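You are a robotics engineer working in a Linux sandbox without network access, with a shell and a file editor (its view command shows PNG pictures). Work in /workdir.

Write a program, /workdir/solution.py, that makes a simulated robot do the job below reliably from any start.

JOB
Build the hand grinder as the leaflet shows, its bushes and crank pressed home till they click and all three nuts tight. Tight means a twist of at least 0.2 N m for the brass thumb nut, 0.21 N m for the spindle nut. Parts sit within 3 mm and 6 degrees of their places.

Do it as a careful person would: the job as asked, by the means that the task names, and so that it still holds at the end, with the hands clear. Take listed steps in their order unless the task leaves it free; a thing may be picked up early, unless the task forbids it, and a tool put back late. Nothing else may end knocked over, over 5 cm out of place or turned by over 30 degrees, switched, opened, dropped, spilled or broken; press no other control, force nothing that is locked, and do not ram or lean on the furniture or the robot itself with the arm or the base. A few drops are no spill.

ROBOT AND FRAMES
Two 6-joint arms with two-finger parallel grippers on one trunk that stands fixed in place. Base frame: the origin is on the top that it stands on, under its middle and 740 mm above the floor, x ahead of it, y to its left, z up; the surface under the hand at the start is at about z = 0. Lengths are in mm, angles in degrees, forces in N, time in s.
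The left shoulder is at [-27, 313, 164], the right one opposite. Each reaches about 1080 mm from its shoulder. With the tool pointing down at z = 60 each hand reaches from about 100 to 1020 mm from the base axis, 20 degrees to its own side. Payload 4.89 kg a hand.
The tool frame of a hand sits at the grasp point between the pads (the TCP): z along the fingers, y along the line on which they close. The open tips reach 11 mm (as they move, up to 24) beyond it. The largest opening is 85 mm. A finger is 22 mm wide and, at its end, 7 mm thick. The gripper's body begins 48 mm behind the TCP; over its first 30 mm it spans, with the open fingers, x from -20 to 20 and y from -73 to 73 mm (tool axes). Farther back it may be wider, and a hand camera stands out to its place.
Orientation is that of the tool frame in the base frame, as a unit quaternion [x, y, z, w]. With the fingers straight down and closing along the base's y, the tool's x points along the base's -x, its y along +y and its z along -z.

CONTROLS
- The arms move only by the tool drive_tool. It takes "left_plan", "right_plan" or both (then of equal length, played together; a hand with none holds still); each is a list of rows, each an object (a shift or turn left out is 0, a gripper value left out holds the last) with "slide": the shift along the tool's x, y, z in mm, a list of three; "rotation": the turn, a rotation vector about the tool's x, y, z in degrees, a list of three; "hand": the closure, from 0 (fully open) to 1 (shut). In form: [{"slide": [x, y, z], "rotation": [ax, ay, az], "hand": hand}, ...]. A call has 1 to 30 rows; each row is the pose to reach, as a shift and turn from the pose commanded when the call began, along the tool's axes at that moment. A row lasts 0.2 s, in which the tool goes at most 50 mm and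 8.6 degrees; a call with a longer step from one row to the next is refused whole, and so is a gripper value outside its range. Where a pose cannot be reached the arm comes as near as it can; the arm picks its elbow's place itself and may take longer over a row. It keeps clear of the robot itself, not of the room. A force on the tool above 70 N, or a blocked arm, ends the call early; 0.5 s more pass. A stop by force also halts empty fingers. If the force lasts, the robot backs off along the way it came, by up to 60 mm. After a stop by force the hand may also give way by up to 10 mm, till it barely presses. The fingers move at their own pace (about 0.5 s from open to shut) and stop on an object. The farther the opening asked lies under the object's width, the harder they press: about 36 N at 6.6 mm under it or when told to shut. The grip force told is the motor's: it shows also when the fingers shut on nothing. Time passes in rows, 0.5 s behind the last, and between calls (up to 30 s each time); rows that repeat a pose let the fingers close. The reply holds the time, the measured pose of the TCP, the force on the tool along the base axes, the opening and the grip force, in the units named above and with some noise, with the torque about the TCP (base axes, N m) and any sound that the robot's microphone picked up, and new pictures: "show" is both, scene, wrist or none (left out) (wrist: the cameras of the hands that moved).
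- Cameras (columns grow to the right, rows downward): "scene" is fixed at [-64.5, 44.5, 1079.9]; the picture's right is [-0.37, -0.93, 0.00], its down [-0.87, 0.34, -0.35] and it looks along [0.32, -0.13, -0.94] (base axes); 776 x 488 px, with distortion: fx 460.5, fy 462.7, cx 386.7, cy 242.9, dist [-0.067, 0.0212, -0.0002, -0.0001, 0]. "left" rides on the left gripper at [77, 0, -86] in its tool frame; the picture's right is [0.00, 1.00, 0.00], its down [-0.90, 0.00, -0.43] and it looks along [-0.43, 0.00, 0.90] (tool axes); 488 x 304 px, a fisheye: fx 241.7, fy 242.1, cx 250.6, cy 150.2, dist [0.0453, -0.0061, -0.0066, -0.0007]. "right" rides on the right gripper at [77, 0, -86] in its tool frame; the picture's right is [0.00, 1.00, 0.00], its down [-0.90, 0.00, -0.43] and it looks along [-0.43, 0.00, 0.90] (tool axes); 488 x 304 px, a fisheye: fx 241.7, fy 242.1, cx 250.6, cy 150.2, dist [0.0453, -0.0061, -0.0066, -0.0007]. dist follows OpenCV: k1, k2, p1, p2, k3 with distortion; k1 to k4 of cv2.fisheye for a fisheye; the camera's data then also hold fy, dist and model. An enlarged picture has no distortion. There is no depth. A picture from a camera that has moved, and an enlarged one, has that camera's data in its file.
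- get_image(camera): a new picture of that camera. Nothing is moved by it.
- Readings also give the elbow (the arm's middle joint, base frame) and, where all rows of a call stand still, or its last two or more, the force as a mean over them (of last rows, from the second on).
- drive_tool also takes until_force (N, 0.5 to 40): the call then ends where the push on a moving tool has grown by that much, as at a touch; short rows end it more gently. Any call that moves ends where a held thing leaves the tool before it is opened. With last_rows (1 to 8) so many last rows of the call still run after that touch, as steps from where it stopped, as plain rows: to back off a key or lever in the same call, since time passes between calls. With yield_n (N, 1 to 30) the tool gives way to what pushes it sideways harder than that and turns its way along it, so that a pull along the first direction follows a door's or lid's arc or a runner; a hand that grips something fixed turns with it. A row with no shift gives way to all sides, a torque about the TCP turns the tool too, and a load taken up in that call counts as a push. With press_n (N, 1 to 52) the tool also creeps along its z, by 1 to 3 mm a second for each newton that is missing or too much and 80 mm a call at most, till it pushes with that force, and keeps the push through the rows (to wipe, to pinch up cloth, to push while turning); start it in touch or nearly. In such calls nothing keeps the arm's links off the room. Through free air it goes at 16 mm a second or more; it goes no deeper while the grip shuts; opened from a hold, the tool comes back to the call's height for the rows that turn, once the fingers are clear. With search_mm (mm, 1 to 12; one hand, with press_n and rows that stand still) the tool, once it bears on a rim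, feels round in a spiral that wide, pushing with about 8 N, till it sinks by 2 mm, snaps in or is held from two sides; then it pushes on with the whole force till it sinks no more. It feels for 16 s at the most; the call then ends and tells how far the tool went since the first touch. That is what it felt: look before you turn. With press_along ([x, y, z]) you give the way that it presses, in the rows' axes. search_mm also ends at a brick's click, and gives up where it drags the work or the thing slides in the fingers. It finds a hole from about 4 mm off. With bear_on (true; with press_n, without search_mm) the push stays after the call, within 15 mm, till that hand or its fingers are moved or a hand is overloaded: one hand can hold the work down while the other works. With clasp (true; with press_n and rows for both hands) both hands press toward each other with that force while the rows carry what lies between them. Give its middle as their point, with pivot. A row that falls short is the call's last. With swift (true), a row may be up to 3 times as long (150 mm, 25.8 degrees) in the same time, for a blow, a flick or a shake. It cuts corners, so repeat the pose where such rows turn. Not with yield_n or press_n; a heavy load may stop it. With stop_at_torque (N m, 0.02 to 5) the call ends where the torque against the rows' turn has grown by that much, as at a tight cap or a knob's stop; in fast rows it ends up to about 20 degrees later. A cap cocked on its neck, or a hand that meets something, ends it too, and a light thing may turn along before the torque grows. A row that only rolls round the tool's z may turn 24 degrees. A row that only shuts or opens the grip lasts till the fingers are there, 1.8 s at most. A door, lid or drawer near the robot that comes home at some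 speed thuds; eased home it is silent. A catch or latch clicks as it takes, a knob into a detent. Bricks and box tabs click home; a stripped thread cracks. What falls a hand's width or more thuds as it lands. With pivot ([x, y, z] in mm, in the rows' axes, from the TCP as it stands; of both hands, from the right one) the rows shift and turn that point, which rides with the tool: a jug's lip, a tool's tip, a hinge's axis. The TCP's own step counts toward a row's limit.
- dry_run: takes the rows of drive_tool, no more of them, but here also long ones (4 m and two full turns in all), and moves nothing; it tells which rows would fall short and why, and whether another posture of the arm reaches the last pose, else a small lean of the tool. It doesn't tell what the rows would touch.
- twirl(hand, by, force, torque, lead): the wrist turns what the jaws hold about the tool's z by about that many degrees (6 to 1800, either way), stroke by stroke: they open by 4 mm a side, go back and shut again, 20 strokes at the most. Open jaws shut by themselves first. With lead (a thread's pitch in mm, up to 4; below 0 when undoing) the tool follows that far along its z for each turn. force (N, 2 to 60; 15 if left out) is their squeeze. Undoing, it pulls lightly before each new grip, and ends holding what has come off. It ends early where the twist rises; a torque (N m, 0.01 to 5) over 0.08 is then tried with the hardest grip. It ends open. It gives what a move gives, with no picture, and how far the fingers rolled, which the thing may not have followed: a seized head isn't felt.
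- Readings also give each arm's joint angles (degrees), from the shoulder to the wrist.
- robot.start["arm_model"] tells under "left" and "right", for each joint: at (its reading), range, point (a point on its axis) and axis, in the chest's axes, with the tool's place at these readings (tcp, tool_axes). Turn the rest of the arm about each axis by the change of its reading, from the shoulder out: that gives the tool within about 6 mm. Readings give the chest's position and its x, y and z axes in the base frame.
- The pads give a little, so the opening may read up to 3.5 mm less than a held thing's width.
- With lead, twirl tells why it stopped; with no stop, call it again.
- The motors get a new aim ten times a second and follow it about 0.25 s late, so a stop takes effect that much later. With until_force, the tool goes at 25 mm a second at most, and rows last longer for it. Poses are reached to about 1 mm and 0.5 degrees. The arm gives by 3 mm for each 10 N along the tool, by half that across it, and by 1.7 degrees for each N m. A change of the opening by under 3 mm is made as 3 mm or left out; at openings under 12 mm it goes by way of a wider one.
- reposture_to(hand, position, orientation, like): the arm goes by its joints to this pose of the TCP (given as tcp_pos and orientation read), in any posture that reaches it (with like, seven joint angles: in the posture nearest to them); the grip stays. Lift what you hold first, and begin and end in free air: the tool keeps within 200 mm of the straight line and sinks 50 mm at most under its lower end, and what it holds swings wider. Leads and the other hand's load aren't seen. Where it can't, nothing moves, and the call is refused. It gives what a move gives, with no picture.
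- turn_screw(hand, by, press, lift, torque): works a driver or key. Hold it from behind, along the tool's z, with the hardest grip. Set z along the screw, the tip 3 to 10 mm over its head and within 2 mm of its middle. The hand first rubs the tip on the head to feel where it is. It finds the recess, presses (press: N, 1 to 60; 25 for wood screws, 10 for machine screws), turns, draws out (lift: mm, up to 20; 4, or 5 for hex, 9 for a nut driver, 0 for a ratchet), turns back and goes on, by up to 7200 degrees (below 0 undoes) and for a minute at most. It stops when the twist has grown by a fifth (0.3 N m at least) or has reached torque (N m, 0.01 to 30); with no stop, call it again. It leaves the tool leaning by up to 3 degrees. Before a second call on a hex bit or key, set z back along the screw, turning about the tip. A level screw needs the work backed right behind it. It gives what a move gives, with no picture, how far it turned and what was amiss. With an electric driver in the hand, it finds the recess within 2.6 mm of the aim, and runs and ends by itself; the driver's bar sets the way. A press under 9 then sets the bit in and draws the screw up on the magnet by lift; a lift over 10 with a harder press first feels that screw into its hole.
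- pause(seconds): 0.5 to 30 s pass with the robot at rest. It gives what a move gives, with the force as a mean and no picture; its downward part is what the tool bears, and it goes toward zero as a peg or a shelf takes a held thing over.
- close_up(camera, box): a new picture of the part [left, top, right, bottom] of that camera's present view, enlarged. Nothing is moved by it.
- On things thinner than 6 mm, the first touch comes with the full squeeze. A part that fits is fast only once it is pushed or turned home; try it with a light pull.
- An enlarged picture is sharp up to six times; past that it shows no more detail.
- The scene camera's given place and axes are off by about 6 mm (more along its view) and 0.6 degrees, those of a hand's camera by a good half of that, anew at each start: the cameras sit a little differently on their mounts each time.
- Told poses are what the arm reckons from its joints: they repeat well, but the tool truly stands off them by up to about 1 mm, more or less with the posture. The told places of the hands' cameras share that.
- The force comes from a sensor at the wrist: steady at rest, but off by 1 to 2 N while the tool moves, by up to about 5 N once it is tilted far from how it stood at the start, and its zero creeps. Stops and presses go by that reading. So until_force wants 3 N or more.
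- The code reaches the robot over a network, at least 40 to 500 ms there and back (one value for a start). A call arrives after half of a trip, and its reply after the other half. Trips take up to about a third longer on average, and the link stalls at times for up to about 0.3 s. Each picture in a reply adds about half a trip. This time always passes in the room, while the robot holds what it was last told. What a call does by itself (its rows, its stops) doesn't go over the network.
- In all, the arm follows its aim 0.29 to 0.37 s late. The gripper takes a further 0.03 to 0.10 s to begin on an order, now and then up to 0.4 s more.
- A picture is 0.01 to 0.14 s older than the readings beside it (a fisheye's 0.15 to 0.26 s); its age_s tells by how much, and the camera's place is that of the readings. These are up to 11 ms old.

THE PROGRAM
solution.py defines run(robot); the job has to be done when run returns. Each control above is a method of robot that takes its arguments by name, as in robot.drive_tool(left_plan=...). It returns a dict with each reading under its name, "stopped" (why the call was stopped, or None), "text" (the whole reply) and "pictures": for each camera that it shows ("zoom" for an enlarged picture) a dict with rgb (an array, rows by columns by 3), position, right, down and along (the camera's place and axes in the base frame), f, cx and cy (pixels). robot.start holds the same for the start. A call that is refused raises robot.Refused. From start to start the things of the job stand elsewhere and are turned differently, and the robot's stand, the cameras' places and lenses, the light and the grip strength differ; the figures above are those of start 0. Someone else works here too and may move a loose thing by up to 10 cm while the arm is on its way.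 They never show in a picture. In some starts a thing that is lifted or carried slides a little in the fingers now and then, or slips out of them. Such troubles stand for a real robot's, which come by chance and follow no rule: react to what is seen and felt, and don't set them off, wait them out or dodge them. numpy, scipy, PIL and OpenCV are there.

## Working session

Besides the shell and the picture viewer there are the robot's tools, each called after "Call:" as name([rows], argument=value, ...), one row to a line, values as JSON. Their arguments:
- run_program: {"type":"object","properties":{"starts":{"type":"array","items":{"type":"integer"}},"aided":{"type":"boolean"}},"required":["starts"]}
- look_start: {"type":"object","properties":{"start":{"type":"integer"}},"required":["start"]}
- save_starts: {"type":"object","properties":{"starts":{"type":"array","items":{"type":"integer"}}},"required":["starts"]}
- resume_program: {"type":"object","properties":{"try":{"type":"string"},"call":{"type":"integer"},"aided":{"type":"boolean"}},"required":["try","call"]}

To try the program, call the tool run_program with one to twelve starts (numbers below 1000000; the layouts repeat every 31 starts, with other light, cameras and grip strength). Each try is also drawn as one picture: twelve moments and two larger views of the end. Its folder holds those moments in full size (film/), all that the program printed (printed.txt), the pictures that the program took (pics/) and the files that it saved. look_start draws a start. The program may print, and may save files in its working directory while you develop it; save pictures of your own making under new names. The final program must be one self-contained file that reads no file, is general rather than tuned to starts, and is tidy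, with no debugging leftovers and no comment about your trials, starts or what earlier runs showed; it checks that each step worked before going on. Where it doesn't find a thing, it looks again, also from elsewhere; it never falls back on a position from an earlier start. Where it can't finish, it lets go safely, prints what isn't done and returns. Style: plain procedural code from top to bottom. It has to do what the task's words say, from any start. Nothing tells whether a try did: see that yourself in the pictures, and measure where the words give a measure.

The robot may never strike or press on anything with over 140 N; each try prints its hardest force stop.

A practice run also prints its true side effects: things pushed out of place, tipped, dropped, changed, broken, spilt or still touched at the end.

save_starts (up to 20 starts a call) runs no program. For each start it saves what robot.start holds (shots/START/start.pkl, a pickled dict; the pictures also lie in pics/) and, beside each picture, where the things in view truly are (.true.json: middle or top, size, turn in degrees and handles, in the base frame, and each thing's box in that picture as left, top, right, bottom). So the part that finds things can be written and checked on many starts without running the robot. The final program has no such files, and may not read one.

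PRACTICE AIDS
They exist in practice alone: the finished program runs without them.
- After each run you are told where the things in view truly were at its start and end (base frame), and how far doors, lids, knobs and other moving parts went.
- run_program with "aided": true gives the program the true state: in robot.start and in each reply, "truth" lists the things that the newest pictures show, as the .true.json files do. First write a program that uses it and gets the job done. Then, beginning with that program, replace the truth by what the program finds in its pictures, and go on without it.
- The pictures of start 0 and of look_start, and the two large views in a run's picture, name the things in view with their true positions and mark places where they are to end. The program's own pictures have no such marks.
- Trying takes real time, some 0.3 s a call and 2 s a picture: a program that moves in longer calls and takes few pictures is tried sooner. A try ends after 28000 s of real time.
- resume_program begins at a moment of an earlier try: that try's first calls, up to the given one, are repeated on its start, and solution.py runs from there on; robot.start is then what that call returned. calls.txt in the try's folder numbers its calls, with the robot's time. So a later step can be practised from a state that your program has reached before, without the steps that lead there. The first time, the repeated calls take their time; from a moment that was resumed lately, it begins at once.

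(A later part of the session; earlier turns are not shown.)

```bash
cd /workdir; cat src/54_room.py src/56_watch.py
```

```text
# ------------------------------------------------------------------ the bench and what else stands on it

CELL = 4.0
BENCH = np.stack(np.meshgrid(np.arange(-120, 840, CELL), np.arange(-1400, 1400, CELL), [0], indexing="ij"), -1)[:, :, 0]
LEAF = [bar(143, 214, -30, 3, "paper")]
SAFE_REACH = 690.0  # the hands keep this side of it for as long as the wall isn't found
RACK = [bar(124, 35, 0, RACK_TOP, "wood"), bar(105, 5, RACK_TOP, 36, "wood")]


def seen_at(view, image, points):
    """What an image of a view holds at a grid of points; 0 outside it."""
    local = apply(inverse(view["pose"]), points)
    pixels = np.float32(local[..., :2] / np.maximum(local[..., 2:], 0.1) * view["f"] + view["centre"])
    return cv2.remap(image, pixels[..., 0], pixels[..., 1], cv2.INTER_NEAREST)


def votes(views, points):
    """For each of a grid of points, how many views see wood there and how many something else."""
    labels = np.array([seen_at(view, view["left"], points) for view in views])
    other = (labels > LABELS.index("brown")).sum(0)
    return (labels > 0).sum(0) - other, other


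def best_rectangle(evidence, half, yaws):
    """The place on the bench where a rectangle stands out most from its surroundings, and by how much."""
    steps = np.arange(-65, 66) * CELL
    grid, best = np.stack(np.meshgrid(steps, steps, [0], indexing="ij"), -1)[:, :, 0], (-np.inf, None)
    for yaw in yaws:
        outside = flat_distance(bar(*half, 0, 0, "wood"), apply(frame(turn=(0, 0, -yaw)), grid)[..., :2])
        inside, rim = (outside < 0) & (outside > -40), (outside > 2) & (outside < 20)
        scores = cv2.filter2D(np.float32(evidence), -1, inside / inside.sum() - rim / rim.sum(),
                              borderType=cv2.BORDER_CONSTANT)
        if scores.max() > best[0]:
            best = scores.max(), frame(BENCH.reshape(-1, 3)[scores.argmax()], (0, 0, yaw))
    return best


def find_wall(views):
    """How far ahead the bench ends at the wall: the sharpest change of colour that runs all along it."""
    strip = BENCH[BENCH[:, 0, 0] > 640]
    change, count = 0, 50
    for view in views:
        light = np.log(seen_at(view, view["smooth"], strip) + 20)
        seen = seen_at(view, view["label"], strip) > 0
        seen = seen[2:] & seen[:-2]
        change += (np.minimum(np.linalg.norm(light[2:] - light[:-2], axis=2), 0.4) * seen).sum(1)
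        count += seen.sum(1)
    peaks, sizes = find_peaks(change / count, prominence=0.01)
    return strip[1 + peaks[sizes["prominences"].argmax()], 0, 0] if len(peaks) else SAFE_REACH


def find_leaflet(views, middle):
    """The two leaves of the leaflet, or else a block over all the bench where it may stand."""
    wood, other = votes(views, BENCH)
    behind = (np.abs(BENCH[..., 1] - middle) < 550) & (BENCH[..., 0] > 400)
    covered = np.where(other > 2 * wood, 1, -np.sign(wood)) * behind
    score, pose = best_rectangle(covered, (97, 210), np.arange(-30, 30.1, 1.5))
    if score < 0.6:
        return [new_thing("unknown", frame((680, middle, 0)), [bar(100, 400, 0, 275, "paper")])]
    return [new_thing("leaflet", pose @ frame((48 * side, 0, 132), (0, 70 * side, 0)), LEAF) for side in (-1, 1)]


def find_racks(views, middle):
    """The two wooden blocks, which are redder than the bench."""
    top = BENCH + (0, 0, RACK_TOP)
    labels = np.array([seen_at(view, view["label"], top) for view in views])
    plain = (labels > 0) & (labels <= LABELS.index("brown"))
    redness = sum(seen_at(view, view["redness"], top) * seen for view, seen in zip(views, plain))
    redness = np.clip(redness / ((labels > 0).sum(0) + 0.5), -0.01, 0.12)
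    redness *= (np.abs(BENCH[..., 1] - middle) < 720) * (np.abs(BENCH[..., 0] - 350) < 310)
    racks = []
    for _ in range(2):
        yaw = heading(best_rectangle(redness, (120, 33), range(0, 180, 6))[1][:2, 0])
        score, pose = best_rectangle(redness, (120, 33), yaw + np.arange(-4, 4.1))
        racks += [new_thing("rack", pose, RACK)] * bool(score > 0.02)
        redness[flat_distance(RACK[0], apply(inverse(pose), BENCH)[..., :2]) < 15] = 0
    return racks


def find_clutter(views, within):
    """Boxes round whatever the views show on the bench that isn't accounted for."""
    grid = BENCH[::2, ::2]
    heights, filled = np.zeros(grid.shape[:2]), within(grid)
    for z in range(4, 280, 12):
        wood, other = votes(views, grid + (0, 0, z))
        filled = filled & (other > 3 * wood) & (other > (z > 100))
        filled = cv2.morphologyEx(np.uint8(filled), cv2.MORPH_OPEN, np.ones((2, 2) if z > 4 else (3, 3))) > 0
        heights[filled] = z + 10
    count, labels = cv2.connectedComponents(np.uint8(heights > 0))
    boxes = []
    for patch in (labels == k for k in range(1, count)):
        middle, sides, yaw = cv2.minAreaRect(np.float32(grid[patch][:, :2] - CELL))
        box = bar(*np.divide(sides, 2) + 2 * CELL, 0, np.percentile(heights[patch], 85), "paper", corner=min(sides) / 4)
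        boxes.append(new_thing("clutter", frame((*middle, 0), (0, 0, yaw)), [box]))
    return boxes


# ------------------------------------------------------------------ keeping track of the bench

SPREAD = 680.0  # the parts of the job lie no farther than this to either side of the bed


def forget(thing):
    THINGS[:] = [other for other in THINGS if other is not thing]


def forget_doubles(part):
    """Forgets the boxes of clutter that are nothing but this part."""
    points = apply(part["pose"], part_skin(part["name"]))
    for box in named("clutter"):
        if cdist(points[:, :2], bulk(box)[0][None, :2]).min() < 10:
            forget(box)


def known(*but):
    """The things whose looks are known, without these."""
    return [thing for thing in standing(*but) if thing["name"] in (*SHAPES, "leaflet")]


def is_calibrated(hand):
    return ARMS[hand]["slack"] < 2


def open_bench(points, spread=SPREAD):
    """Which points lie over the open bench, within this spread of the bed."""
    flat = np.reshape(points, (-1, 3)) * (1, 1, 0)
    free = (flat[:, 0] > -40) & (distance(MAST["shape"], flat + 10 * UP) > 15)
    for hand in SIDE:
        free &= np.linalg.norm(flat - foot(hand), axis=1) > 75
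    for wall in named("wall"):
        free &= flat[:, 0] < wall["pose"][0, 3] - 12
    for bed in named("bed"):
        free &= np.abs(flat[:, 1] - bed["pose"][1, 3]) < spread
    for leaf in named("leaflet"):
        for z in range(0, 270, 30):
            free &= distance(leaf["shape"], apply(inverse(leaf["pose"]), flat + z * UP)) > 8
    return free.reshape(np.shape(points)[:-1])


def bench_points(middle, radius, step):
    points = shift_grid(radius, (10,), step) + (*middle[:2], 0)
    return points[open_bench(points)]


def would_see(hand, tool, other, points, far):
    """Which points a hand's camera would see from a pose."""
    camera, balls = tool @ CAMERA_MOUNT, body(hand, tool, other)
    x, y, z = apply(inverse(camera), points).T
    seen = (np.abs(x) < 0.7 * z) & (y > -0.7 * z) & (y < 0.08 * z) & (x ** 2 + y ** 2 + z ** 2 < (1.35 * far) ** 2)
    rays, middles = points[seen] - camera[:3, 3], balls[:, :3] - camera[:3, 3]
    lengths = np.linalg.norm(rays, axis=1)
    ahead = middles @ rays.T / lengths
    aside = (middles ** 2).sum(1)[:, None] - ahead ** 2 + (ahead - np.clip(ahead, 0, lengths)) ** 2
    seen[seen] = (aside > (balls[:, 3:] + 15) ** 2).all(0)
    return seen


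def shows(view, points, far=np.inf):
    """Which points a view shows from no more than about this far."""
    near = np.linalg.norm(points - view["pose"][:3, 3], axis=1) < 1.4 * far
    return near & (seen_at(view, view["label"], points[None])[0] > 0)


def watch(robot, points, far, views=(), least=1, fixed=None, blockers=()):
    """More views, till each point is shown from two sides or no view adds so many points at least.

    With fixed, only that hand looks, and its arm doesn't swing. The views have to see past the blockers.
    """
    views, tries = list(views), np.full(len(points), 3)
    near, hands = cdist(points, points) < far / 3, [fixed] if fixed else list(SIDE)
    swing = posture(hands[0], ARMS[hands[0]]["aim"])[0]
    while True:
        shown = [(view["pose"][:3, 3], unblocked(points, shows(view, points, far), view["pose"][:3, 3], blockers))
                 for view in views]
        owed = sum((seen for _, seen in shown), np.zeros(len(points))) < 2
        wanted = owed & (tries > 0)
        counts = wanted * near[:, wanted].sum(1)
        if not (counts >= least).any():
            return views
        away = cdist(points, [ARMS[hand]["aim"][:3, 3] for hand in hands]).min(1)
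        group = near[(counts * (counts >= least) / (away + far)).argmax()] & wanted
        spot, tries = points[group].mean(0), tries - group
        for hand in sorted(hands, key=lambda hand: size(spot - foot(hand)) + 300 * (not is_calibrated(hand))):
            other = ARMS[OTHER[hand]]["aim"] if fixed else parking(OTHER[hand], [spot])[0]
            options = []
            for more, yaw, slant in product((1, 1.2), range(0, 360, 30), (-30, -15, 15, 30, 45)):
                tool = viewpoint(spot, far * more, yaw, slant, 14)
                if fixed:
                    tool = tool_of(hand, np.r_[swing, posture(hand, tool)[1:]])
                gained, camera = owed & would_see(hand, tool, other, points, far), (tool @ CAMERA_MOUNT)[:3, 3]
                for eye, seen in shown:
                    gained &= ~seen | (size(eye - camera) > 0.55 * far * more)
                if gained[group].mean() > 0.5 and unblocked(points, gained, camera, blockers).sum() >= least:
                    cost = effort(hand, tool) + 30 * more + max(90 - lowest(tool, 60), 0)
                    options.append((gained.sum() / cost, tool))
            options.sort(key=lambda option: -option[0])
            if options and not fixed:
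                make_way(robot, hand, [spot])
            if go_to_one(robot, hand, [tool for _, tool in options]):
                middle = points.mean(0)
                radius = np.linalg.norm(points - middle, axis=1).max() + 30
                views.append(read_colours(look(robot, hand, middle if radius < 0.6 * far else None, radius)))
                break
        else:
            tries[group] = 0


def take_stock(views, middle, radius, wanted=()):
    """Brings the list of things up to what the views show round a spot; gives the parts that are new.

    What is doubtful is first taken for one of the wanted parts.
    """
    def within(points):
        return np.linalg.norm((points - middle)[..., :2], axis=-1) < radius

    unexplained(views, [])
    for thing in standing():
        centre = bulk(thing)[0]
        if thing["name"] in SEATS and within(centre) and any(shows(view, centre[None]) for view in views):
            doubtful = wanted and (thing["sure"] < 0.6 or thing["name"] not in dict(TO_DO))
            if doubtful or compare(views, thing["name"], thing["pose"], 4)["sure"] < 0.3:
                forget(thing)
    unexplained(views, known(), 0.1)
    parts = find_parts(views, wanted, lambda at: within(at) and open_bench(at))
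    explain(views, known())
    parts += find_parts(views, list(dict(TO_DO)), lambda at: within(at) and open_bench(at))
    for box in named("clutter"):
        wood, other = votes(views, (box["pose"][:3, 3] + 5 * UP)[None, None])
        if wood > 1 + other or any(size((bulk(box)[0] - bulk(part)[0])[:2]) < 20 for part in parts):
            forget(box)
    explain(views, named("clutter"))
    THINGS.extend(parts + find_clutter(views, lambda at: within(at) & open_bench(at, 1200)))
    return parts


def restock(robot, middle, radius, wanted=()):
    """Looks at the bench round a spot again; gives the parts that are new."""
    far, bed = min(220 + radius / 2, 380), named("bed")[0]
    points = bench_points(middle, radius, far / 10)
    points[distance(bed["shape"], apply(inverse(bed["pose"]), points)) < 0, 2] += 14
    points = points[distance(bed["shape"], apply(inverse(bed["pose"]), points)) > 5]
    views = watch(robot, points, far, least=2, blockers=[(bed["shape"], bed["pose"])])
    return take_stock(views, middle, radius + 20, wanted) if views else []


def find_bed(views):
    """The bed as the views show it, or None."""
    unexplained(views, named("leaflet"))
    green = find_parts(views, ["bed", "bridge"], lambda at: 0 < at[0] < 650)
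    return max((thing for thing in green if thing["name"] == "bed"), key=lambda bed: bed["sure"], default=None)


def wall_at(x):
    return new_thing("wall", frame((x, 0, 0)), [bar(100, 2000, 0, 1500, "paper", 58)])


def near_a_foot(spot):
    return open_bench(spot) and min(size((spot - foot(hand))[:2]) for hand in SIDE) < 350


def look_at_feet(robot):
    """Finds what stands near the feet of the arms before these swing; gives the views."""
    THINGS.extend([new_thing("unknown", frame(), [bar(300, 2000, 0, 275, "paper", 630)]), wall_at(SAFE_REACH)])
    views = [read_colours(look(robot, hand)) for hand in SIDE]
    for hand in SIDE:
        views = watch(robot, bench_points(foot(hand), 240, 40), 460, views, 3, fixed=hand)
    unexplained(views, [])
    for thing, hand in product(find_parts(views, ["bed", "bridge"], near_a_foot), SIDE):
        views = watch(robot, bench_points(bulk(thing)[0], 140, 40), 460, views, 3, fixed=hand)
    unexplained(views, [])
    THINGS.extend(find_parts(views, list(SHAPES), near_a_foot))
    return views


def survey(robot, views=()):
    """Looks the whole bench over, calibrates the cameras on the bed and finds anew all that stands there."""
    for thing in standing(*named("unknown"), *named("wall"), *named("leaflet")):
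        thing["name"] = "glimpse"
    for radius in (600, 1100):
        views = watch(robot, bench_points((250, 0), radius, 50), 460, views, 8)
        bed = find_bed(views)
        if bed and bed["sure"] > 0.6:
            break
    if not bed:
        raise Trouble("the bed isn't found")
    THINGS.append(bed)
    middle = bed["pose"][:3, 3]
    views = watch(robot, bench_points(middle, 900, 50), 460, views, 4)
    unexplained(views, [])
    beyond = [bar(half, 1000, 0, high, "paper", 1060 - half, middle[1] + side * (SPREAD + 1020))
              for half, high in ((300, 275), (450, 90)) for side in (-1, 1)]
    THINGS[:] = [bed, new_thing("unknown", frame(), beyond), wall_at(find_wall(views)),
                 *find_leaflet(views, middle[1]), *named("glimpse")]
    for hand in sorted(SIDE, key=lambda hand: size(middle - foot(hand))):
        if size(middle - foot(hand)) < 850 and not is_calibrated(hand):
            make_way(robot, hand, [middle])
            calibrate(robot, hand, bed)
    for view in views:
        view.update(pose=view["tool"] @ ARMS[view["hand"]]["mount"], slack=ARMS[view["hand"]]["slack"] + 0.5)
    THINGS[:] = standing(*named("glimpse")) + find_racks(views, middle[1])
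    take_stock(views, middle, 1300)


def stands_out(view, part):
    """Whether little of a part's own colour lies round it, so that it isn't just a patch on a larger thing."""
    pixel = size(bulk(part)[0] - view["pose"][:3, 3]) / view["f"]
    inner, outer = np.zeros((2, *view["label"].shape), np.uint8)
    for _, polygon in patches(view, part["shape"], part["pose"]):
        fill(inner, polygon, 1, int(2 / pixel) + 1)
        fill(outer, polygon, 1, int(10 / pixel) + 2)
    ring = view["left"][outer > inner]
    return (WORTH[MAIN_COLOUR.get(part["name"], "grey")][ring] > 0.6).sum() < 0.3 * len(ring)


def settle(views, part, guess, faces, leaning, turn):
    """Draws a guess, turned a little, onto the edges; gives how well edges and outline agree, and the pose."""
    name, level = part["name"], abs(guess["pose"][2, 2]) > 0.999 and not leaning
    if not (level and name in ROUND):
        guess = turned_to_fit(views, guess, np.eye(3) if leaning else [UP], (10, 5, 2))
    middle, low = apply(guess["pose"], part_skin(name).mean(0)), underside(name, guess["pose"])
    firm = [z for z in faces if not leaning and abs(low - z) < (2.5 if level else 6)]
    part["pose"] = frame(middle, turn * UP) @ frame(-middle) @ raised(guess["pose"], firm[0] - low if firm else 0)
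    give = (4, 4, 0.1, 0.01, 0.01) if firm and level else (4, 4, 4, 4, 4) if leaning else (4, 4, 4, 1, 1)
    if not level:
        shafts, wheels = ([p for p in part["shape"] if bool(p["teeth"]) == toothed] for toothed in (False, True))
        for reach in (4, 2):
            others = neighbours(part) + [(wheels, part["pose"])]
            part["pose"] = fit(views, shafts, part["pose"], np.array([*give, 4]), others=others, reach=reach)
    agreed = measure(views, part, 2 * level, (*give, 0.01 if level and name in ROUND else 4))
    return agreed, compare(views, name, part["pose"], 2)["sure"], part["pose"]


def resting_guesses(views, part, middle, heights, faces):
    """The best guesses at a part that rests in one of its own ways near this middle."""
    name, guesses = part["name"], {}
    for pose, _ in resting_poses(name):
        guess = compare(views, name, frame(middle * (1, 1, 0)) @ pose, 20, heights, 1.8)
        rest = tuple(np.round(pose[2, :3], 2))
        guesses[rest] = max(guesses.get(rest, guess), guess, key=merit)
    upright = grounded(name, guesses[0, 0, 1]["pose"])
    return [*sorted(guesses.values(), key=merit, reverse=True)[:2], compare(views, name, part["pose"], 6),
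            *(compare(views, name, raised(upright, z), 14) for z in faces)]


def leaning_guesses(views, name, middle, heights):
    """The best guesses at a part that leans on something near this middle, in whatever way."""
    spins = (0,) if name in ROUND else range(0, 360, 90)
    poses = [frame(middle * (1, 1, 0), yaw * UP) @ resting(name, tilt, spin)
             for tilt, spin, yaw in product(range(14, 180, 14), spins, range(0, 360, 24))]
    guesses = [compare(views, name, pose, 45, heights[::2], 2.4) for pose in poses]
    guesses = [turned_to_fit(views, guess, np.eye(3), (8, 4), (-3, 0, 3))
               for guess in sorted(guesses, key=merit, reverse=True)[:8]]
    return sorted(guesses, key=merit, reverse=True)[:4]


def confirm(views, part):
    """Finds how a part lies in close views, by outline and then by edges; tells whether they bear it out."""
    middle, fits = apply(part["pose"], part_skin(part["name"]).mean(0)), []
    heights, faces = levels(middle, part), sorted({RACK_TOP, *floors(middle, part)})
    unexplained(views, known(part), 0.1)
    guesses = resting_guesses(views, part, middle, heights, faces)
    for turn, guess, leaning in product((0, 6, -6), guesses, (False, True)):
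        level = abs(guess["pose"][2, 2]) > 0.999
        if not (level and leaning or turn and (level or max(agreed for agreed, _, _ in fits) > 0.55)):
            fits.append(settle(views, part, guess, faces, leaning, turn))
            if fits[-1][0] > 0.75 and fits[-1][1] > 0.6:
                break
    if max(agreed for agreed, _, _ in fits) < 0.55 and neighbours(part):
        guesses = leaning_guesses(views, part["name"], middle, heights)
        leaning = [settle(views, part, guess, faces, True, 0) for guess in guesses]
        fits += [fitted for fitted in leaning if min(fitted[:2]) > 0.5]
    agreed, part["sure"], part["pose"] = max(fits, key=lambda fitted: fitted[0] + fitted[1] / 2)
    unexplained(views, named("bed") + named("leaflet"))
    return agreed > 0.66 or agreed > 0.45 and part["sure"] > 0.35 and any(stands_out(view, part) for view in views)


def inspect(robot, part):
    """Looks closely at what is taken for a part; gives the part that really is there, or None."""
    middle, radius = bulk(part)
    points = apply(part["pose"], part_skin(part["name"]))
    views = watch(robot, points[::len(points) // 16], 160 + radius, least=5, blockers=neighbours(part))
    if not views:
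        part["name"] = "clutter"
        return None
    if confirm(views, part):
        return part
    forget(part)
    found = None
    for other in take_stock(views, middle, radius + 15):
        if confirm(views, other):
            found = other if other["name"] == part["name"] else found
        else:
            other["name"] = "clutter"
    if not any(size((bulk(thing)[0] - middle)[:2]) < 25 for thing in THINGS):
        restock(robot, middle, 130)
    return found


def fetch(robot, name):
    """A loose part of this name, closely measured: one that is surely seen, and the nearest to the bed."""
    middle = named("bed")[0]["pose"][:3, 3]

    def cost(part):
        return size(bulk(part)[0] - middle) + 3000 * max(0.7 - part["sure"], 0)

    for last in (False, False, True):
        for _ in range(5):
            part = named(name) and inspect(robot, min(named(name), key=cost))
            if part:
                return part
        if not last:
            restock(robot, middle, 900, [name])
    raise Trouble(f"no {name} is found")
```

```bash
cd /workdir; awk -F'[][ ]' '$2<240' runs/052_start56/log.txt | cut -c1-330; grep -h "survey ->" runs/052_start*/log.txt | grep -o "wall([0-9.]*" | tr '\n' ' '
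```

```text
[0 0s] look_at_feet() 
[5 5s]  watch(76pts 460 2views 3) -> 3views   
[8 8s]  watch(76pts 460 3views 3) -> 4views   
[8 8s] look_at_feet -> 4views stone(409.6,-421.6,0.0 t0.0 y0)s0.87 crank(217.8,-365.2,22.9 t141.0 y-115)s0.71 drive gear(278.3,291.3,0.0 t0.0 y8)s0.87 thumb nut(-6.4,-110.7,0.0 t0.0 y2)s0.47 bush(170.0,322.5,0.0 t0.0 y0)s0.96 bush(52.0,75.6,0.0 t0.0 y0)s0.93 bush(102.8,147.5,0.0 t0.0 y0)s0.97 flange(76.3,-87.4,0.0 t0.0 y0)s0.50 
[8 8s] survey(4views) 
[27 40s]  watch(290pts 460 4views 8) -> 9views   
[27 40s]  find_bed(9views) -> bed(194.7,-1.3,0.0 t0.0 y-90)s0.83   
[45 77s]   drive_tool right {} p=[191.5, -836.2, 349.8] F=[-0.5, -0.4, -0.3] T=[0.02, -0.05, -0.01] gap=85.3 ['the right upper arm leant on something, up to 38 N', 'stopped in row 8 (right hand): the arm was blocked; the commanded pose is now the measured one'] 
[47 81s]   drive_tool right {} p=[-179.5, -553.3, 300.1] F=[3.0, 4.5, 0.5] T=[-0.37, 0.25, 0.04] gap=85.3 ['the right upper arm leant on something, up to 6 N']  !1 travels failed, first r(279.4,191.0,301.1 t125.5 y-30)
[49 82s]  watch(360pts 460 9views 4) -> 14views   
[51 87s]   drive_tool right {} p=[149.1, -709.3, 254.3] F=[-0.3, 1.1, 0.7] T=[-0.21, -0.04, 0.02] gap=85.3 ['the right upper arm leant on something, up to 31 N', 'stopped in row 16 (right hand): the arm was blocked (upper arm on something outside); the commanded pose is now the measured one'] 
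[53 93s]   drive_tool right {} p=[320.8, -118.6, 207.4] F=[0.8, -1.3, -0.1] T=[0.17, 0.11, -0.04] gap=85.3 ['the right upper arm leant on something, up to 33 N']  !1 travels failed, first r(127.3,-17.4,202.7 t180.0 y15)
[70 111s]  calibrate(right bed(194.7,-1.3,0.0 t0.0 y-90)s0.83) -> True [ 2.4  0.1 -1.2] [-0.06  0.4  -0.42] (195.1,-0.5,0.0 t0.0 y-90)  
[91 143s]  calibrate(left bed(195.1,-0.5,0.0 t0.0 y-90)s0.83) -> True [ 0.2  0.5 -2. ] [-0.18 -0.02  0.23] (194.1,0.1,0.0 t0.0 y-90)  
[91 143s]  take_stock(14views [195, -1, 0] 1300) -> [bridge(353.9,-32.3,0.0 t0.0 y-90)s0.68 stone(411.4,-416.7,-0.0 t0.0 y-5)s0.85 crank(220.4,-366.5,24.0 t0.0 y-120)s0.76 drive gear(282.3,290.5,0.0 t0.0 y0)s0.78 thumb nut(65.9,-207.8,-0.0 t0.0 y5)s0.95 thumb nut(-4.4,-105.5,-0.0 t0.0 y-13)s0.80 bush(171.8,322.3,-0.0 t0.0 y-5)s0
[91 143s] survey -> None bed(194.1,0.1,0.0 t0.0 y-90)s0.83 unknown(0.0,0.0,0.0 t0.0 y0) wall(784.0,0.0,0.0 t0.0 y0) leaflet(488.0,22.7,132.0 t70.0 y2) leaflet(584.0,25.3,132.0 t70.0 y2) rack(332.0,288.0,0.0 t0.0 y76) rack(236.0,-328.0,0.0 t0.0 y62) clutter(12.0,-832.0,0.0 t0.0 y90) clutter(40.0,-732.0,0.0 t0.0 y90) clutter(64.6,
[91 143s]  inspect(crank(220.4,-366.5,24.0 t0.0 y-120)s0.76) 
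[99 176s]    measure(2views crank(189.4,-319.6,39.0 t93.0 y-31)s0.76 0 [6]) -> 0.19 (189.2,-319.6,39.0 t93.9 y-31)  
[99 176s]    measure(2views crank(189.3,-316.1,29.5 t71.7 y-41)s0.76 0 [6]) -> 0.19 (189.4,-315.9,29.4 t71.5 y-41)  
[99 176s]    measure(2views crank(213.7,-320.2,22.1 t89.7 y-141)s0.76 0 [6]) -> 0.16 (213.3,-320.3,21.9 t89.3 y-141)  
[99 176s]    measure(2views crank(215.2,-315.7,12.3 t92.8 y-142)s0.76 0 [6]) -> 0.14 (215.3,-316.0,12.2 t93.2 y-142)  
[99 176s]    measure(2views crank(214.7,-343.6,22.0 t0.0 y-107)s0.76 2 [6]) -> 0.15 (213.1,-341.8,22.0 t0.0 y-107)  
[99 176s]    measure(2views crank(212.4,-328.1,0.0 t0.0 y-97)s0.76 2 [6]) -> 0.16 (211.7,-329.3,0.0 t0.0 y-98)  
[99 176s]    measure(2views crank(189.5,-325.0,22.0 t0.0 y-77)s0.76 2 [6]) -> 0.20 (187.8,-325.7,22.0 t0.0 y-76)  
[99 176s]    measure(2views crank(188.8,-321.2,43.1 t94.0 y-28)s0.76 0 [6]) -> 0.15 (188.5,-321.0,43.0 t94.4 y-28)  
[99 176s]    measure(2views crank(187.6,-318.2,28.5 t74.5 y-35)s0.76 0 [6]) -> 0.21 (187.6,-318.2,28.5 t74.3 y-35)  
[99 176s]    measure(2views crank(207.8,-319.7,20.9 t90.3 y-136)s0.76 0 [6]) -> 0.19 (207.7,-319.7,20.9 t89.9 y-136)  
[99 176s]    measure(2views crank(211.9,-314.5,12.9 t91.6 y-136)s0.76 0 [6]) -> 0.18 (211.9,-314.7,12.9 t91.5 y-135)  
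[99 176s]    measure(2views crank(193.8,-319.7,39.6 t90.0 y-35)s0.76 0 [6]) -> 0.17 (193.3,-319.9,39.3 t90.3 y-34)  
[99 176s]    measure(2views crank(195.7,-316.7,33.5 t76.8 y-48)s0.76 0 [6]) -> 0.19 (195.8,-316.8,34.4 t77.6 y-48)  
[99 176s]    measure(2views crank(220.3,-320.8,24.3 t90.2 y-150)s0.76 0 [6]) -> 0.18 (220.3,-320.8,24.4 t90.3 y-150)  
[99 176s]    measure(2views crank(221.5,-315.7,14.7 t89.7 y-150)s0.76 0 [6]) -> 0.17 (221.5,-315.6,14.5 t89.8 y-150)  
[99 176s]    measure(2views crank(210.6,-303.0,24.2 t11.9 y-125)s0.76 0 [6]) -> 0.64 (210.6,-303.0,24.2 t11.9 y-125)  
[99 176s]    measure(2views crank(212.9,-303.6,26.4 t68.6 y-93)s0.76 0 [6]) -> 0.26 (212.7,-303.3,26.0 t67.7 y-93)  
[99 176s]    measure(2views crank(217.1,-304.5,29.7 t66.6 y-92)s0.76 0 [6]) -> 0.26 (217.3,-304.3,29.9 t66.9 y-92)  
[99 176s]    measure(2views crank(197.4,-309.0,22.0 t61.7 y-75)s0.76 0 [6]) -> 0.23 (197.5,-308.8,21.9 t61.9 y-75)  
[99 176s]   confirm(2views crank(220.4,-366.5,24.0 t0.0 y-120)s0.76) -> True crank(210.6,-303.0,24.2 t11.9 y-125)s0.60  cpu4 
[99 176s]  inspect -> crank(210.6,-303.0,24.2 t11.9 y-125)s0.60  cpu5 
[99 176s]   plan_move(crank(210.6,-303.0,24.2 t11.9 y-125)s0.60 [48] 30 [] 0) -> plan[right c70 w22 b40 pitch25 tool(206.2,-298.1,56.3 t155.6 y-130)]  cpu19 
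[99 176s]  plan_relay(crank(210.6,-303.0,24.2 t11.9 y-125)s0.60 []) -> plan[right c70 w22 b40 pitch25 tool(206.2,-298.1,56.3 t155.6 y-130)]  cpu19 
[105 206s]   measure(1views crank(210.6,-303.0,24.2 t11.9 y-125)s0.60 3 [6]) -> 0.64 (211.0,-303.4,24.2 t11.9 y-126)  
[108 214s]  take(crank(210.6,-303.0,24.2 t11.9 y-125)s0.60 plan[right c70 w22 b40 pitch25 tool(206.2,-298.1,56.3 t155.6 y-130)]) -> True gap 22.1  
[109 216s]  set_down(right 40 [48]) 
[113 223s]   refit_load(right) -> True moved [ 1.2  0.3 -0.9] turned [-0.1  1.4 -0.1] gap 22.1 (508.4,-292.8,31.5 t1.6 y120)   
[116 228s]    drive_tool right {'until_force': 4} p=[509.5, -297.6, 33.3] F=[0.5, 1.1, 0.9] T=[-0.26, 0.02, 0.06] gap=22.1 ["stopped in row 6 (right hand): the force on the tool changed by as much as was asked; the commanded pose now lies on the row's line, as far along as the tool got"] 
[116 228s]   sink(right (509.5,-297.3,31.9 t156.4 y120) 4) -> 1.35   
[118 231s]  set_down -> True   
[118 231s] clear_shoulders() -> True  cpu30 
[118 231s] survey() 
[120 234s]   drive_tool right {} p=[549.0, -395.4, 265.0] F=[0.0, 0.9, 0.3] T=[-0.16, 0.0, 0.04] gap=34.1 ['the right wrist leant on something, up to 24 N', 'stopped in row 8 (right hand): the arm was blocked; the commanded pose is now the measured one'] 
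[122 236s]   drive_tool right {} p=[523.1, -389.7, 372.1] F=[0.8, 0.3, 0.0] T=[-0.04, 0.13, 0.01] gap=34.1 ['the right wrist leant on something, up to 5 N']  !1 travels failed, first r(568.9,-469.4,348.0 t155.5 y120)
[131 246s]   drive_tool left {} p=[425.1, 318.8, 264.8] F=[-0.8, 0.8, -0.3] T=[-0.12, -0.09, 0.15] gap=85.3 ['the left wrist leant on something, up to 87 N', 'stopped in row 5 (left hand): the arm was blocked (hand on something outside); the commanded pose is now the measured one'] 
[157 288s]   drive_tool left {} p=[373.6, 481.6, 198.5] F=[-1.2, 1.0, -1.4] T=[-0.12, -0.02, 0.08] gap=85.3 ['the left wrist leant on something, up to 55 N', 'stopped in row 12 (left hand): the arm was blocked (hand on something outside); the commanded pose is now the measured one']  !1 travels failed, first l(618.9,475.2,348.0 
[163 298s]   drive_tool right {} p=[374.8, -496.3, 235.0] F=[1.2, -0.8, 1.0] T=[0.0, 0.02, -0.13] gap=34.1 ['the right wrist leant on something, up to 54 N', 'stopped in row 9 (right hand): the arm was blocked (hand on something outside); the commanded pose is now the measured one']  !1 travels failed, first l(436.5,525.0,151.5 
[165 300s]   drive_tool right {} p=[375.2, -495.2, 236.6] F=[1.3, -1.5, 0.5] T=[0.05, 0.01, -0.2] gap=34.1 ['the right wrist leant on something, up to 64 N', 'stopped in row 2 (right hand): the arm was blocked (hand on something outside); the commanded pose is now the measured one']  !1 travels failed, first r(375.9,-500.0,233.8
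[167 301s]   drive_tool right {} p=[374.7, -494.3, 246.6] F=[0.7, -1.4, 0.9] T=[0.04, -0.04, -0.2] gap=34.1 ['the right wrist leant on something, up to 25 N', 'stopped in row 3 (right hand): the arm was blocked; the commanded pose is now the measured one']  !1 travels failed, first r(424.0,-500.0,151.5 t110.5 y180)
[169 302s]   drive_tool right {} p=[372.4, -494.5, 255.6] F=[1.1, -1.1, 0.9] T=[0.0, 0.0, -0.15] gap=34.1 ['the right wrist leant on something, up to 64 N', 'stopped in row 3 (right hand): the arm was blocked (hand on something outside); the commanded pose is now the measured one']  !1 travels failed, first r(438.7,-500.0,301.1 
[171 304s]   drive_tool right {} p=[370.2, -495.2, 256.9] F=[1.4, -1.3, 0.6] T=[0.03, 0.05, -0.2] gap=34.1 ['the right wrist leant on something, up to 56 N', 'stopped in row 2 (right hand): the arm was blocked (hand on something outside); the commanded pose is now the measured one']  !1 travels failed, first r(391.6,-675.6,301.1
[173 306s]   drive_tool right {} p=[361.3, -486.5, 258.9] F=[1.1, -1.1, 0.8] T=[0.01, -0.03, -0.15] gap=34.1 ['the right wrist leant on something, up to 89 N', 'stopped in row 2 (right hand): the arm was blocked (hand on something outside); the commanded pose is now the measured one']  !1 travels failed, first r(-162.3,-644.2,23
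[175 310s]  watch(285pts 460 [] 8) -> 10views  cpu5  !1 travels failed, first r(-203.9,-668.3,151.5 t110.5 y30)
[175 310s]  find_bed(10views) -> bed(194.9,-1.5,0.0 t0.0 y-90)s0.88   
[177 314s]   drive_tool right {} p=[585.6, -444.0, 370.3] F=[0.4, 0.3, -0.2] T=[-0.06, 0.07, 0.01] gap=34.1 ['stopped in row 12 (right hand): the force on the tool passed its limit at 70 N (the readings are from after the stop); the commanded pose is now the measured one'] 
[179 316s]   drive_tool right {} p=[585.9, -451.5, 372.4] F=[0.4, 0.2, 0.5] T=[-0.02, 0.09, 0.01] gap=34.1 ['stopped in row 3 (right hand): the force on the tool passed its limit at 70 N (the readings are from after the stop); the commanded pose is now the measured one']  !1 travels failed, first r(654.4,-611.5,372.2 t170.5 y90)
[181 319s]   drive_tool right {} p=[604.4, -491.2, 367.3] F=[4.1, 1.8, 0.5] T=[-0.15, 0.36, 0.0] gap=34.1 ['stopped in row 12 (right hand): the force on the tool passed its limit at 78 N (the readings are from after the stop); the commanded pose is now the measured one']  !1 travels failed, first r(654.4,-703.6,348.0 t155.5 y90)
[183 321s]   drive_tool right {} p=[594.8, -502.5, 361.2] F=[-0.8, -0.1, -0.9] T=[-0.06, 0.0, 0.0] gap=34.1 ['stopped in row 7 (right hand): the force on the tool passed its limit at 92 N (the readings are from after the stop); the commanded pose is now the measured one']  !1 travels failed, first r(654.4,-520.1,372.2 t170.5 y-9
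[185 323s]   drive_tool right {} p=[593.4, -517.7, 366.5] F=[-3.3, 0.4, 1.0] T=[-0.11, 0.02, -0.17] gap=34.1 ['stopped in row 4 (right hand): the force on the tool passed its limit at 70 N (the readings are from after the stop); the commanded pose is now the measured one']  !1 travels failed, first r(631.5,-526.2,372.2 t170.5 y-
[187 325s]   drive_tool right {} p=[591.4, -524.3, 363.5] F=[-0.3, 0.6, -0.1] T=[-0.07, 0.05, -0.02] gap=34.1 ['stopped in row 5 (right hand): the force on the tool passed its limit at 86 N (the readings are from after the stop); the commanded pose is now the measured one']  !1 travels failed, first r(611.4,-590.6,371.7 t174.5 y
[194 346s]   drive_tool left {} p=[579.0, -134.0, 309.8] F=[-0.7, 0.3, 0.0] T=[-0.01, 0.01, 0.08] gap=79.6 ['stopped in row 7 (left hand): the force on the tool passed its limit at 92 N (the readings are from after the stop); the commanded pose is now the measured one']  !1 travels failed, first r(654.4,-615.4,371.7 t174.5 y-90)
[203 362s]   drive_tool left {} p=[604.1, 485.1, 372.8] F=[-0.6, 0.4, 0.6] T=[-0.05, -0.05, 0.01] gap=80.1 ['stopped in row 16 (left hand): the force on the tool passed its limit at 70 N (the readings are from after the stop); the commanded pose is now the measured one']  !1 travels failed, first l(654.4,-214.6,301.1 t125.5 y-90
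[205 364s]   drive_tool left {} p=[610.4, 530.8, 375.7] F=[-0.7, 0.9, 0.4] T=[-0.11, -0.03, -0.01] gap=80.1 ['stopped in row 10 (left hand): the force on the tool passed its limit at 70 N (the readings are from after the stop); the commanded pose is now the measured one']  !1 travels failed, first l(624.1,645.5,371.7 t174.5 y150
[207 367s]   drive_tool left {} p=[613.2, 595.5, 375.0] F=[-0.6, 0.4, -0.3] T=[-0.06, -0.08, 0.01] gap=75.7 ['stopped in row 10 (left hand): the force on the tool passed its limit at 70 N (the readings are from after the stop); the commanded pose is now the measured one']  !1 travels failed, first l(644.2,660.3,372.2 t170.5 y-60
[209 371s]   drive_tool left {} p=[599.3, 665.4, 359.3] F=[-0.4, 0.1, 0.2] T=[0.01, 0.02, 0.03] gap=75.7 ['stopped in row 14 (left hand): the force on the tool passed its limit at 75 N (the readings are from after the stop); the commanded pose is now the measured one']  !1 travels failed, first l(642.3,663.7,371.7 t174.5 y120)
[212 375s]   drive_tool left {} p=[613.0, 625.5, 375.4] F=[-0.5, 0.9, 0.6] T=[-0.08, 0.01, 0.0] gap=75.7 ['stopped in row 2 (left hand): the force on the tool passed its limit at 72 N (the readings are from after the stop); the commanded pose is now the measured one']  !1 travels failed, first l(598.1,740.2,348.0 t155.5 y-60)
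[214 378s]   drive_tool left {} p=[608.7, 622.4, 375.7] F=[-0.9, -0.3, 0.1] T=[0.04, -0.09, 0.05] gap=75.7 ['stopped in row 9 (left hand): the force on the tool passed its limit at 83 N (the readings are from after the stop); the commanded pose is now the measured one']  !1 travels failed, first l(617.5,620.7,371.7 t174.5 y180)
[228 409s]   drive_tool right {} p=[526.1, -572.7, 303.5] F=[-0.4, -0.3, 0.5] T=[0.0, -0.07, -0.04] gap=31.2 ['the right wrist leant on something, up to 42 N', 'stopped in row 21 (right hand): the arm was blocked (hand on something outside); the commanded pose is now the measured one']  !1 travels failed, first l(644.2,581.2,372
[230 411s]   drive_tool right {} p=[520.1, -577.6, 302.2] F=[0.1, -0.4, 0.3] T=[0.02, 0.04, -0.02] gap=31.2 ['the right wrist leant on something, up to 76 N', 'stopped in row 3 (right hand): the arm was blocked (hand on something outside); the commanded pose is now the measured one']  !1 travels failed, first r(660.2,-42.9,371.7
[232 413s]   drive_tool right {} p=[516.7, -577.0, 303.7] F=[0.1, -0.1, 0.4] T=[0.01, 0.02, -0.02] gap=31.2 ['the right wrist leant on something, up to 57 N', 'stopped in row 4 (right hand): the arm was blocked (hand on something outside); the commanded pose is now the measured one']  !1 travels failed, first r(634.2,-137.6,348.
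[234 416s]   drive_tool right {} p=[514.7, -564.6, 304.3] F=[0.7, 0.1, 0.1] T=[-0.02, 0.13, 0.0] gap=31.2 ['the right wrist leant on something, up to 63 N', 'stopped in row 4 (right hand): the arm was blocked (hand on something outside); the commanded pose is now the measured one']  !1 travels failed, first r(583.8,50.8,348.0 t1
[237 420s]  watch(379pts 460 10views 4) -> 14views  cpu8  !1 travels failed, first r(565.3,-18.1,348.0 t155.5 y-0)
[237 420s]  take_stock(14views [195, -1, 0] 1300) -> [bridge(354.0,-33.8,0.0 t0.0 y-90)s0.83 stone(410.2,-416.9,0.0 t0.0 y0)s0.73 crank(501.9,-291.7,0.0 t0.0 y100)s0.58 drive gear(281.6,290.4,0.0 t0.0 y0)s0.81 thumb nut(65.2,-208.6,0.0 t0.0 y-10)s0.95 thumb nut(-3.5,-104.1,0.0 t0.0 y-10)s0.91 bush(172.4,321.7,0.0 t0.0 y0)s0.98 b
[237 420s] survey -> None bed(194.9,-1.5,0.0 t0.0 y-90)s0.88 unknown(0.0,0.0,0.0 t0.0 y0) wall(688.0,0.0,0.0 t0.0 y0) leaflet(488.0,25.3,132.0 t70.0 y-2) leaflet(584.0,22.7,132.0 t70.0 y-2) rack(332.0,288.0,0.0 t0.0 y76) rack(240.0,-244.0,0.0 t0.0 y62) clutter(156.0,744.0,0.0 t0.0 y90) clutter(160.0,848.0,0.0 t0.0 y90) clutter(1
[237 420s] mount(bush [46 0 15]) 
[237 420s]  inspect(bush(54.3,74.8,0.0 t0.0 y0)s0.79) 
wall(752.0 wall(740.0 wall(816.0 wall(748.0 wall(816.0 wall(696.0 wall(692.0 wall(748.0 wall(748.0 wall(704.0 wall(704.0 wall(748.0 wall(748.0 wall(784.0 wall(688.0 wall(700.0 
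```

```bash
cd /workdir; for r in 052_start56 052_start26 052_start55 052_start22; do echo == $r; tail -c 1500 runs/$r/printed.txt; done; ls runs/052_start56 | grep '^s'; ls runs/052_start26 | grep '^s'; for r in runs/0[3-5]*; do [ -f $r/log.txt ] && echo $r $(grep -h "survey ->" $r/log.txt | grep -o "wall([0-9.]*\|leaflet([0-9.]*" | tr '\n' ' '); done | sed 's/leaflet(/L/g; s/wall(/W/g; s/\.[0-9]//g; s/runs\///' | tail -70
```

```text
== 052_start56
DROP bush(145.9,79.7,53.7 t0.3 y-7)s0.85
The bush has slipped out of the fingers.
The bush isn't in its place yet.
The grinder is built.
todo 0 robot 2286s real 2343s cpu 381s pics 185
== 052_start26
The tool rest isn't in its place yet.
The tool rest isn't in its place yet.
The grinder is built.
todo 0 robot 2590s real 2668s cpu 342s pics 170
== 052_start55
Stopped: no pillar is found. Not done: pillar, drive gear, bridge, thumb nut, thumb nut, flange, stone, flange, spindle nut, tool rest, crank.
todo 11 robot 1285s real 1323s cpu 238s pics 157
== 052_start22
Stopped: the thumb nut doesn't get tight. Not done: thumb nut, flange, stone, flange, spindle nut, tool rest, crank.
todo 7 robot 1798s real 1807s cpu 178s pics 119
s237.pkl
s307.pkl
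s767.pkl
s779.pkl
s848.pkl
s91.pkl
solution.py
s202.pkl
s94.pkl
solution.py
042_start18 W748 L576 L671 W748 L576 L671
042_start2 W752 L572 L668
042_start3 W748 L576 L671
042_start4 W744 L564 L659
042_start6 W740 L548 L643
043_start0 W692 L508 L603
043_start10 W696 L532 L628
043_start12 W752 L588 L684
043_start14 W748 L592 L688
043_start15 W744 L580 L675
043_start16 W744 L576 L671
043_start8 W748 L568 L663
043_start9 W748 L556 L652
044_start38 W692 L536 L632 W696 L532 L628
044_start41 W696 L532 L628
044_start43 W752 L592 L687
044_start45 W744 L596 L692
044_start46 W748 L580 L676
044_start47 W748 L572 L667
044_start48 W748 L580 L676 W748 L572 L668
044_start50 W748 L556 L652
046_start62 W696 L508 L604
046_start63 W748 L576 L671
046_start64 W752 L576 L672
046_start65 W748 L580 L675
046_start66 W752 L572 L667
046_start67 W732 L580 L676 W748 L584 L680
046_start68 W748 L552 L647
046_start70 W752 L568 L663
046_start71 W744 L556 L652
046_start73 W748 L576 L671 W748 L576 L671
046_start75 W748 L588 L684 W748 L584 L680
046_start80 W748 L580 L675 W748 L576 L671
047_start100 W700 L532 L628 W696 L516 L611
047_start103 W696 L532 L628
047_start105 W744 L588 L684
047_start107 W748 L588 L684
047_start108 W744 L580 L675
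047_start109 W748 L576 L671
047_start112 W748 L556 L652
047_start93 W692 L508 L604
047_start94 W744 L576 L671
047_start96 W748 L584 L679
047_start97 W748 L564 L659
047_start98 W744 L584 L679 W748 L584 L680
048_start124 W700 L512 L608
048_start125 W744 L572 L667
048_start126 W744 L576 L671
048_start127 W756 L576 L672
048_start130 W756 L552 L648
048_start132 W744 L568 L663
048_start133 W744 L560 L656
048_start135 W740 L588 L683 W748 L576 L671
048_start137 W744 L584 L680 W744 L584 L680
048_start140 W752 L572 L667
048_start141 W740 L572 L668 W748 L572 L668
048_start142 W744 L576 L671 W748 L572 L667
050_start130
052_start143 W752 L556 L652
052_start22 W740 L576 L672
052_start24 W816 L572 L668 W748 L568 L664
052_start26 W816 L524 L619 W696 L520 L615
052_start27 W692 L516 L611
052_start29 W748 L568 L664
052_start51 W748 L576 L671
052_start52 W704 L528 L623
052_start54 W704 L528 L623
052_start55 W748 L564 L660 W748 L564 L660
052_start56 W784 L488 L584 W688 L488 L584
052_start58 W700 L520 L615
```

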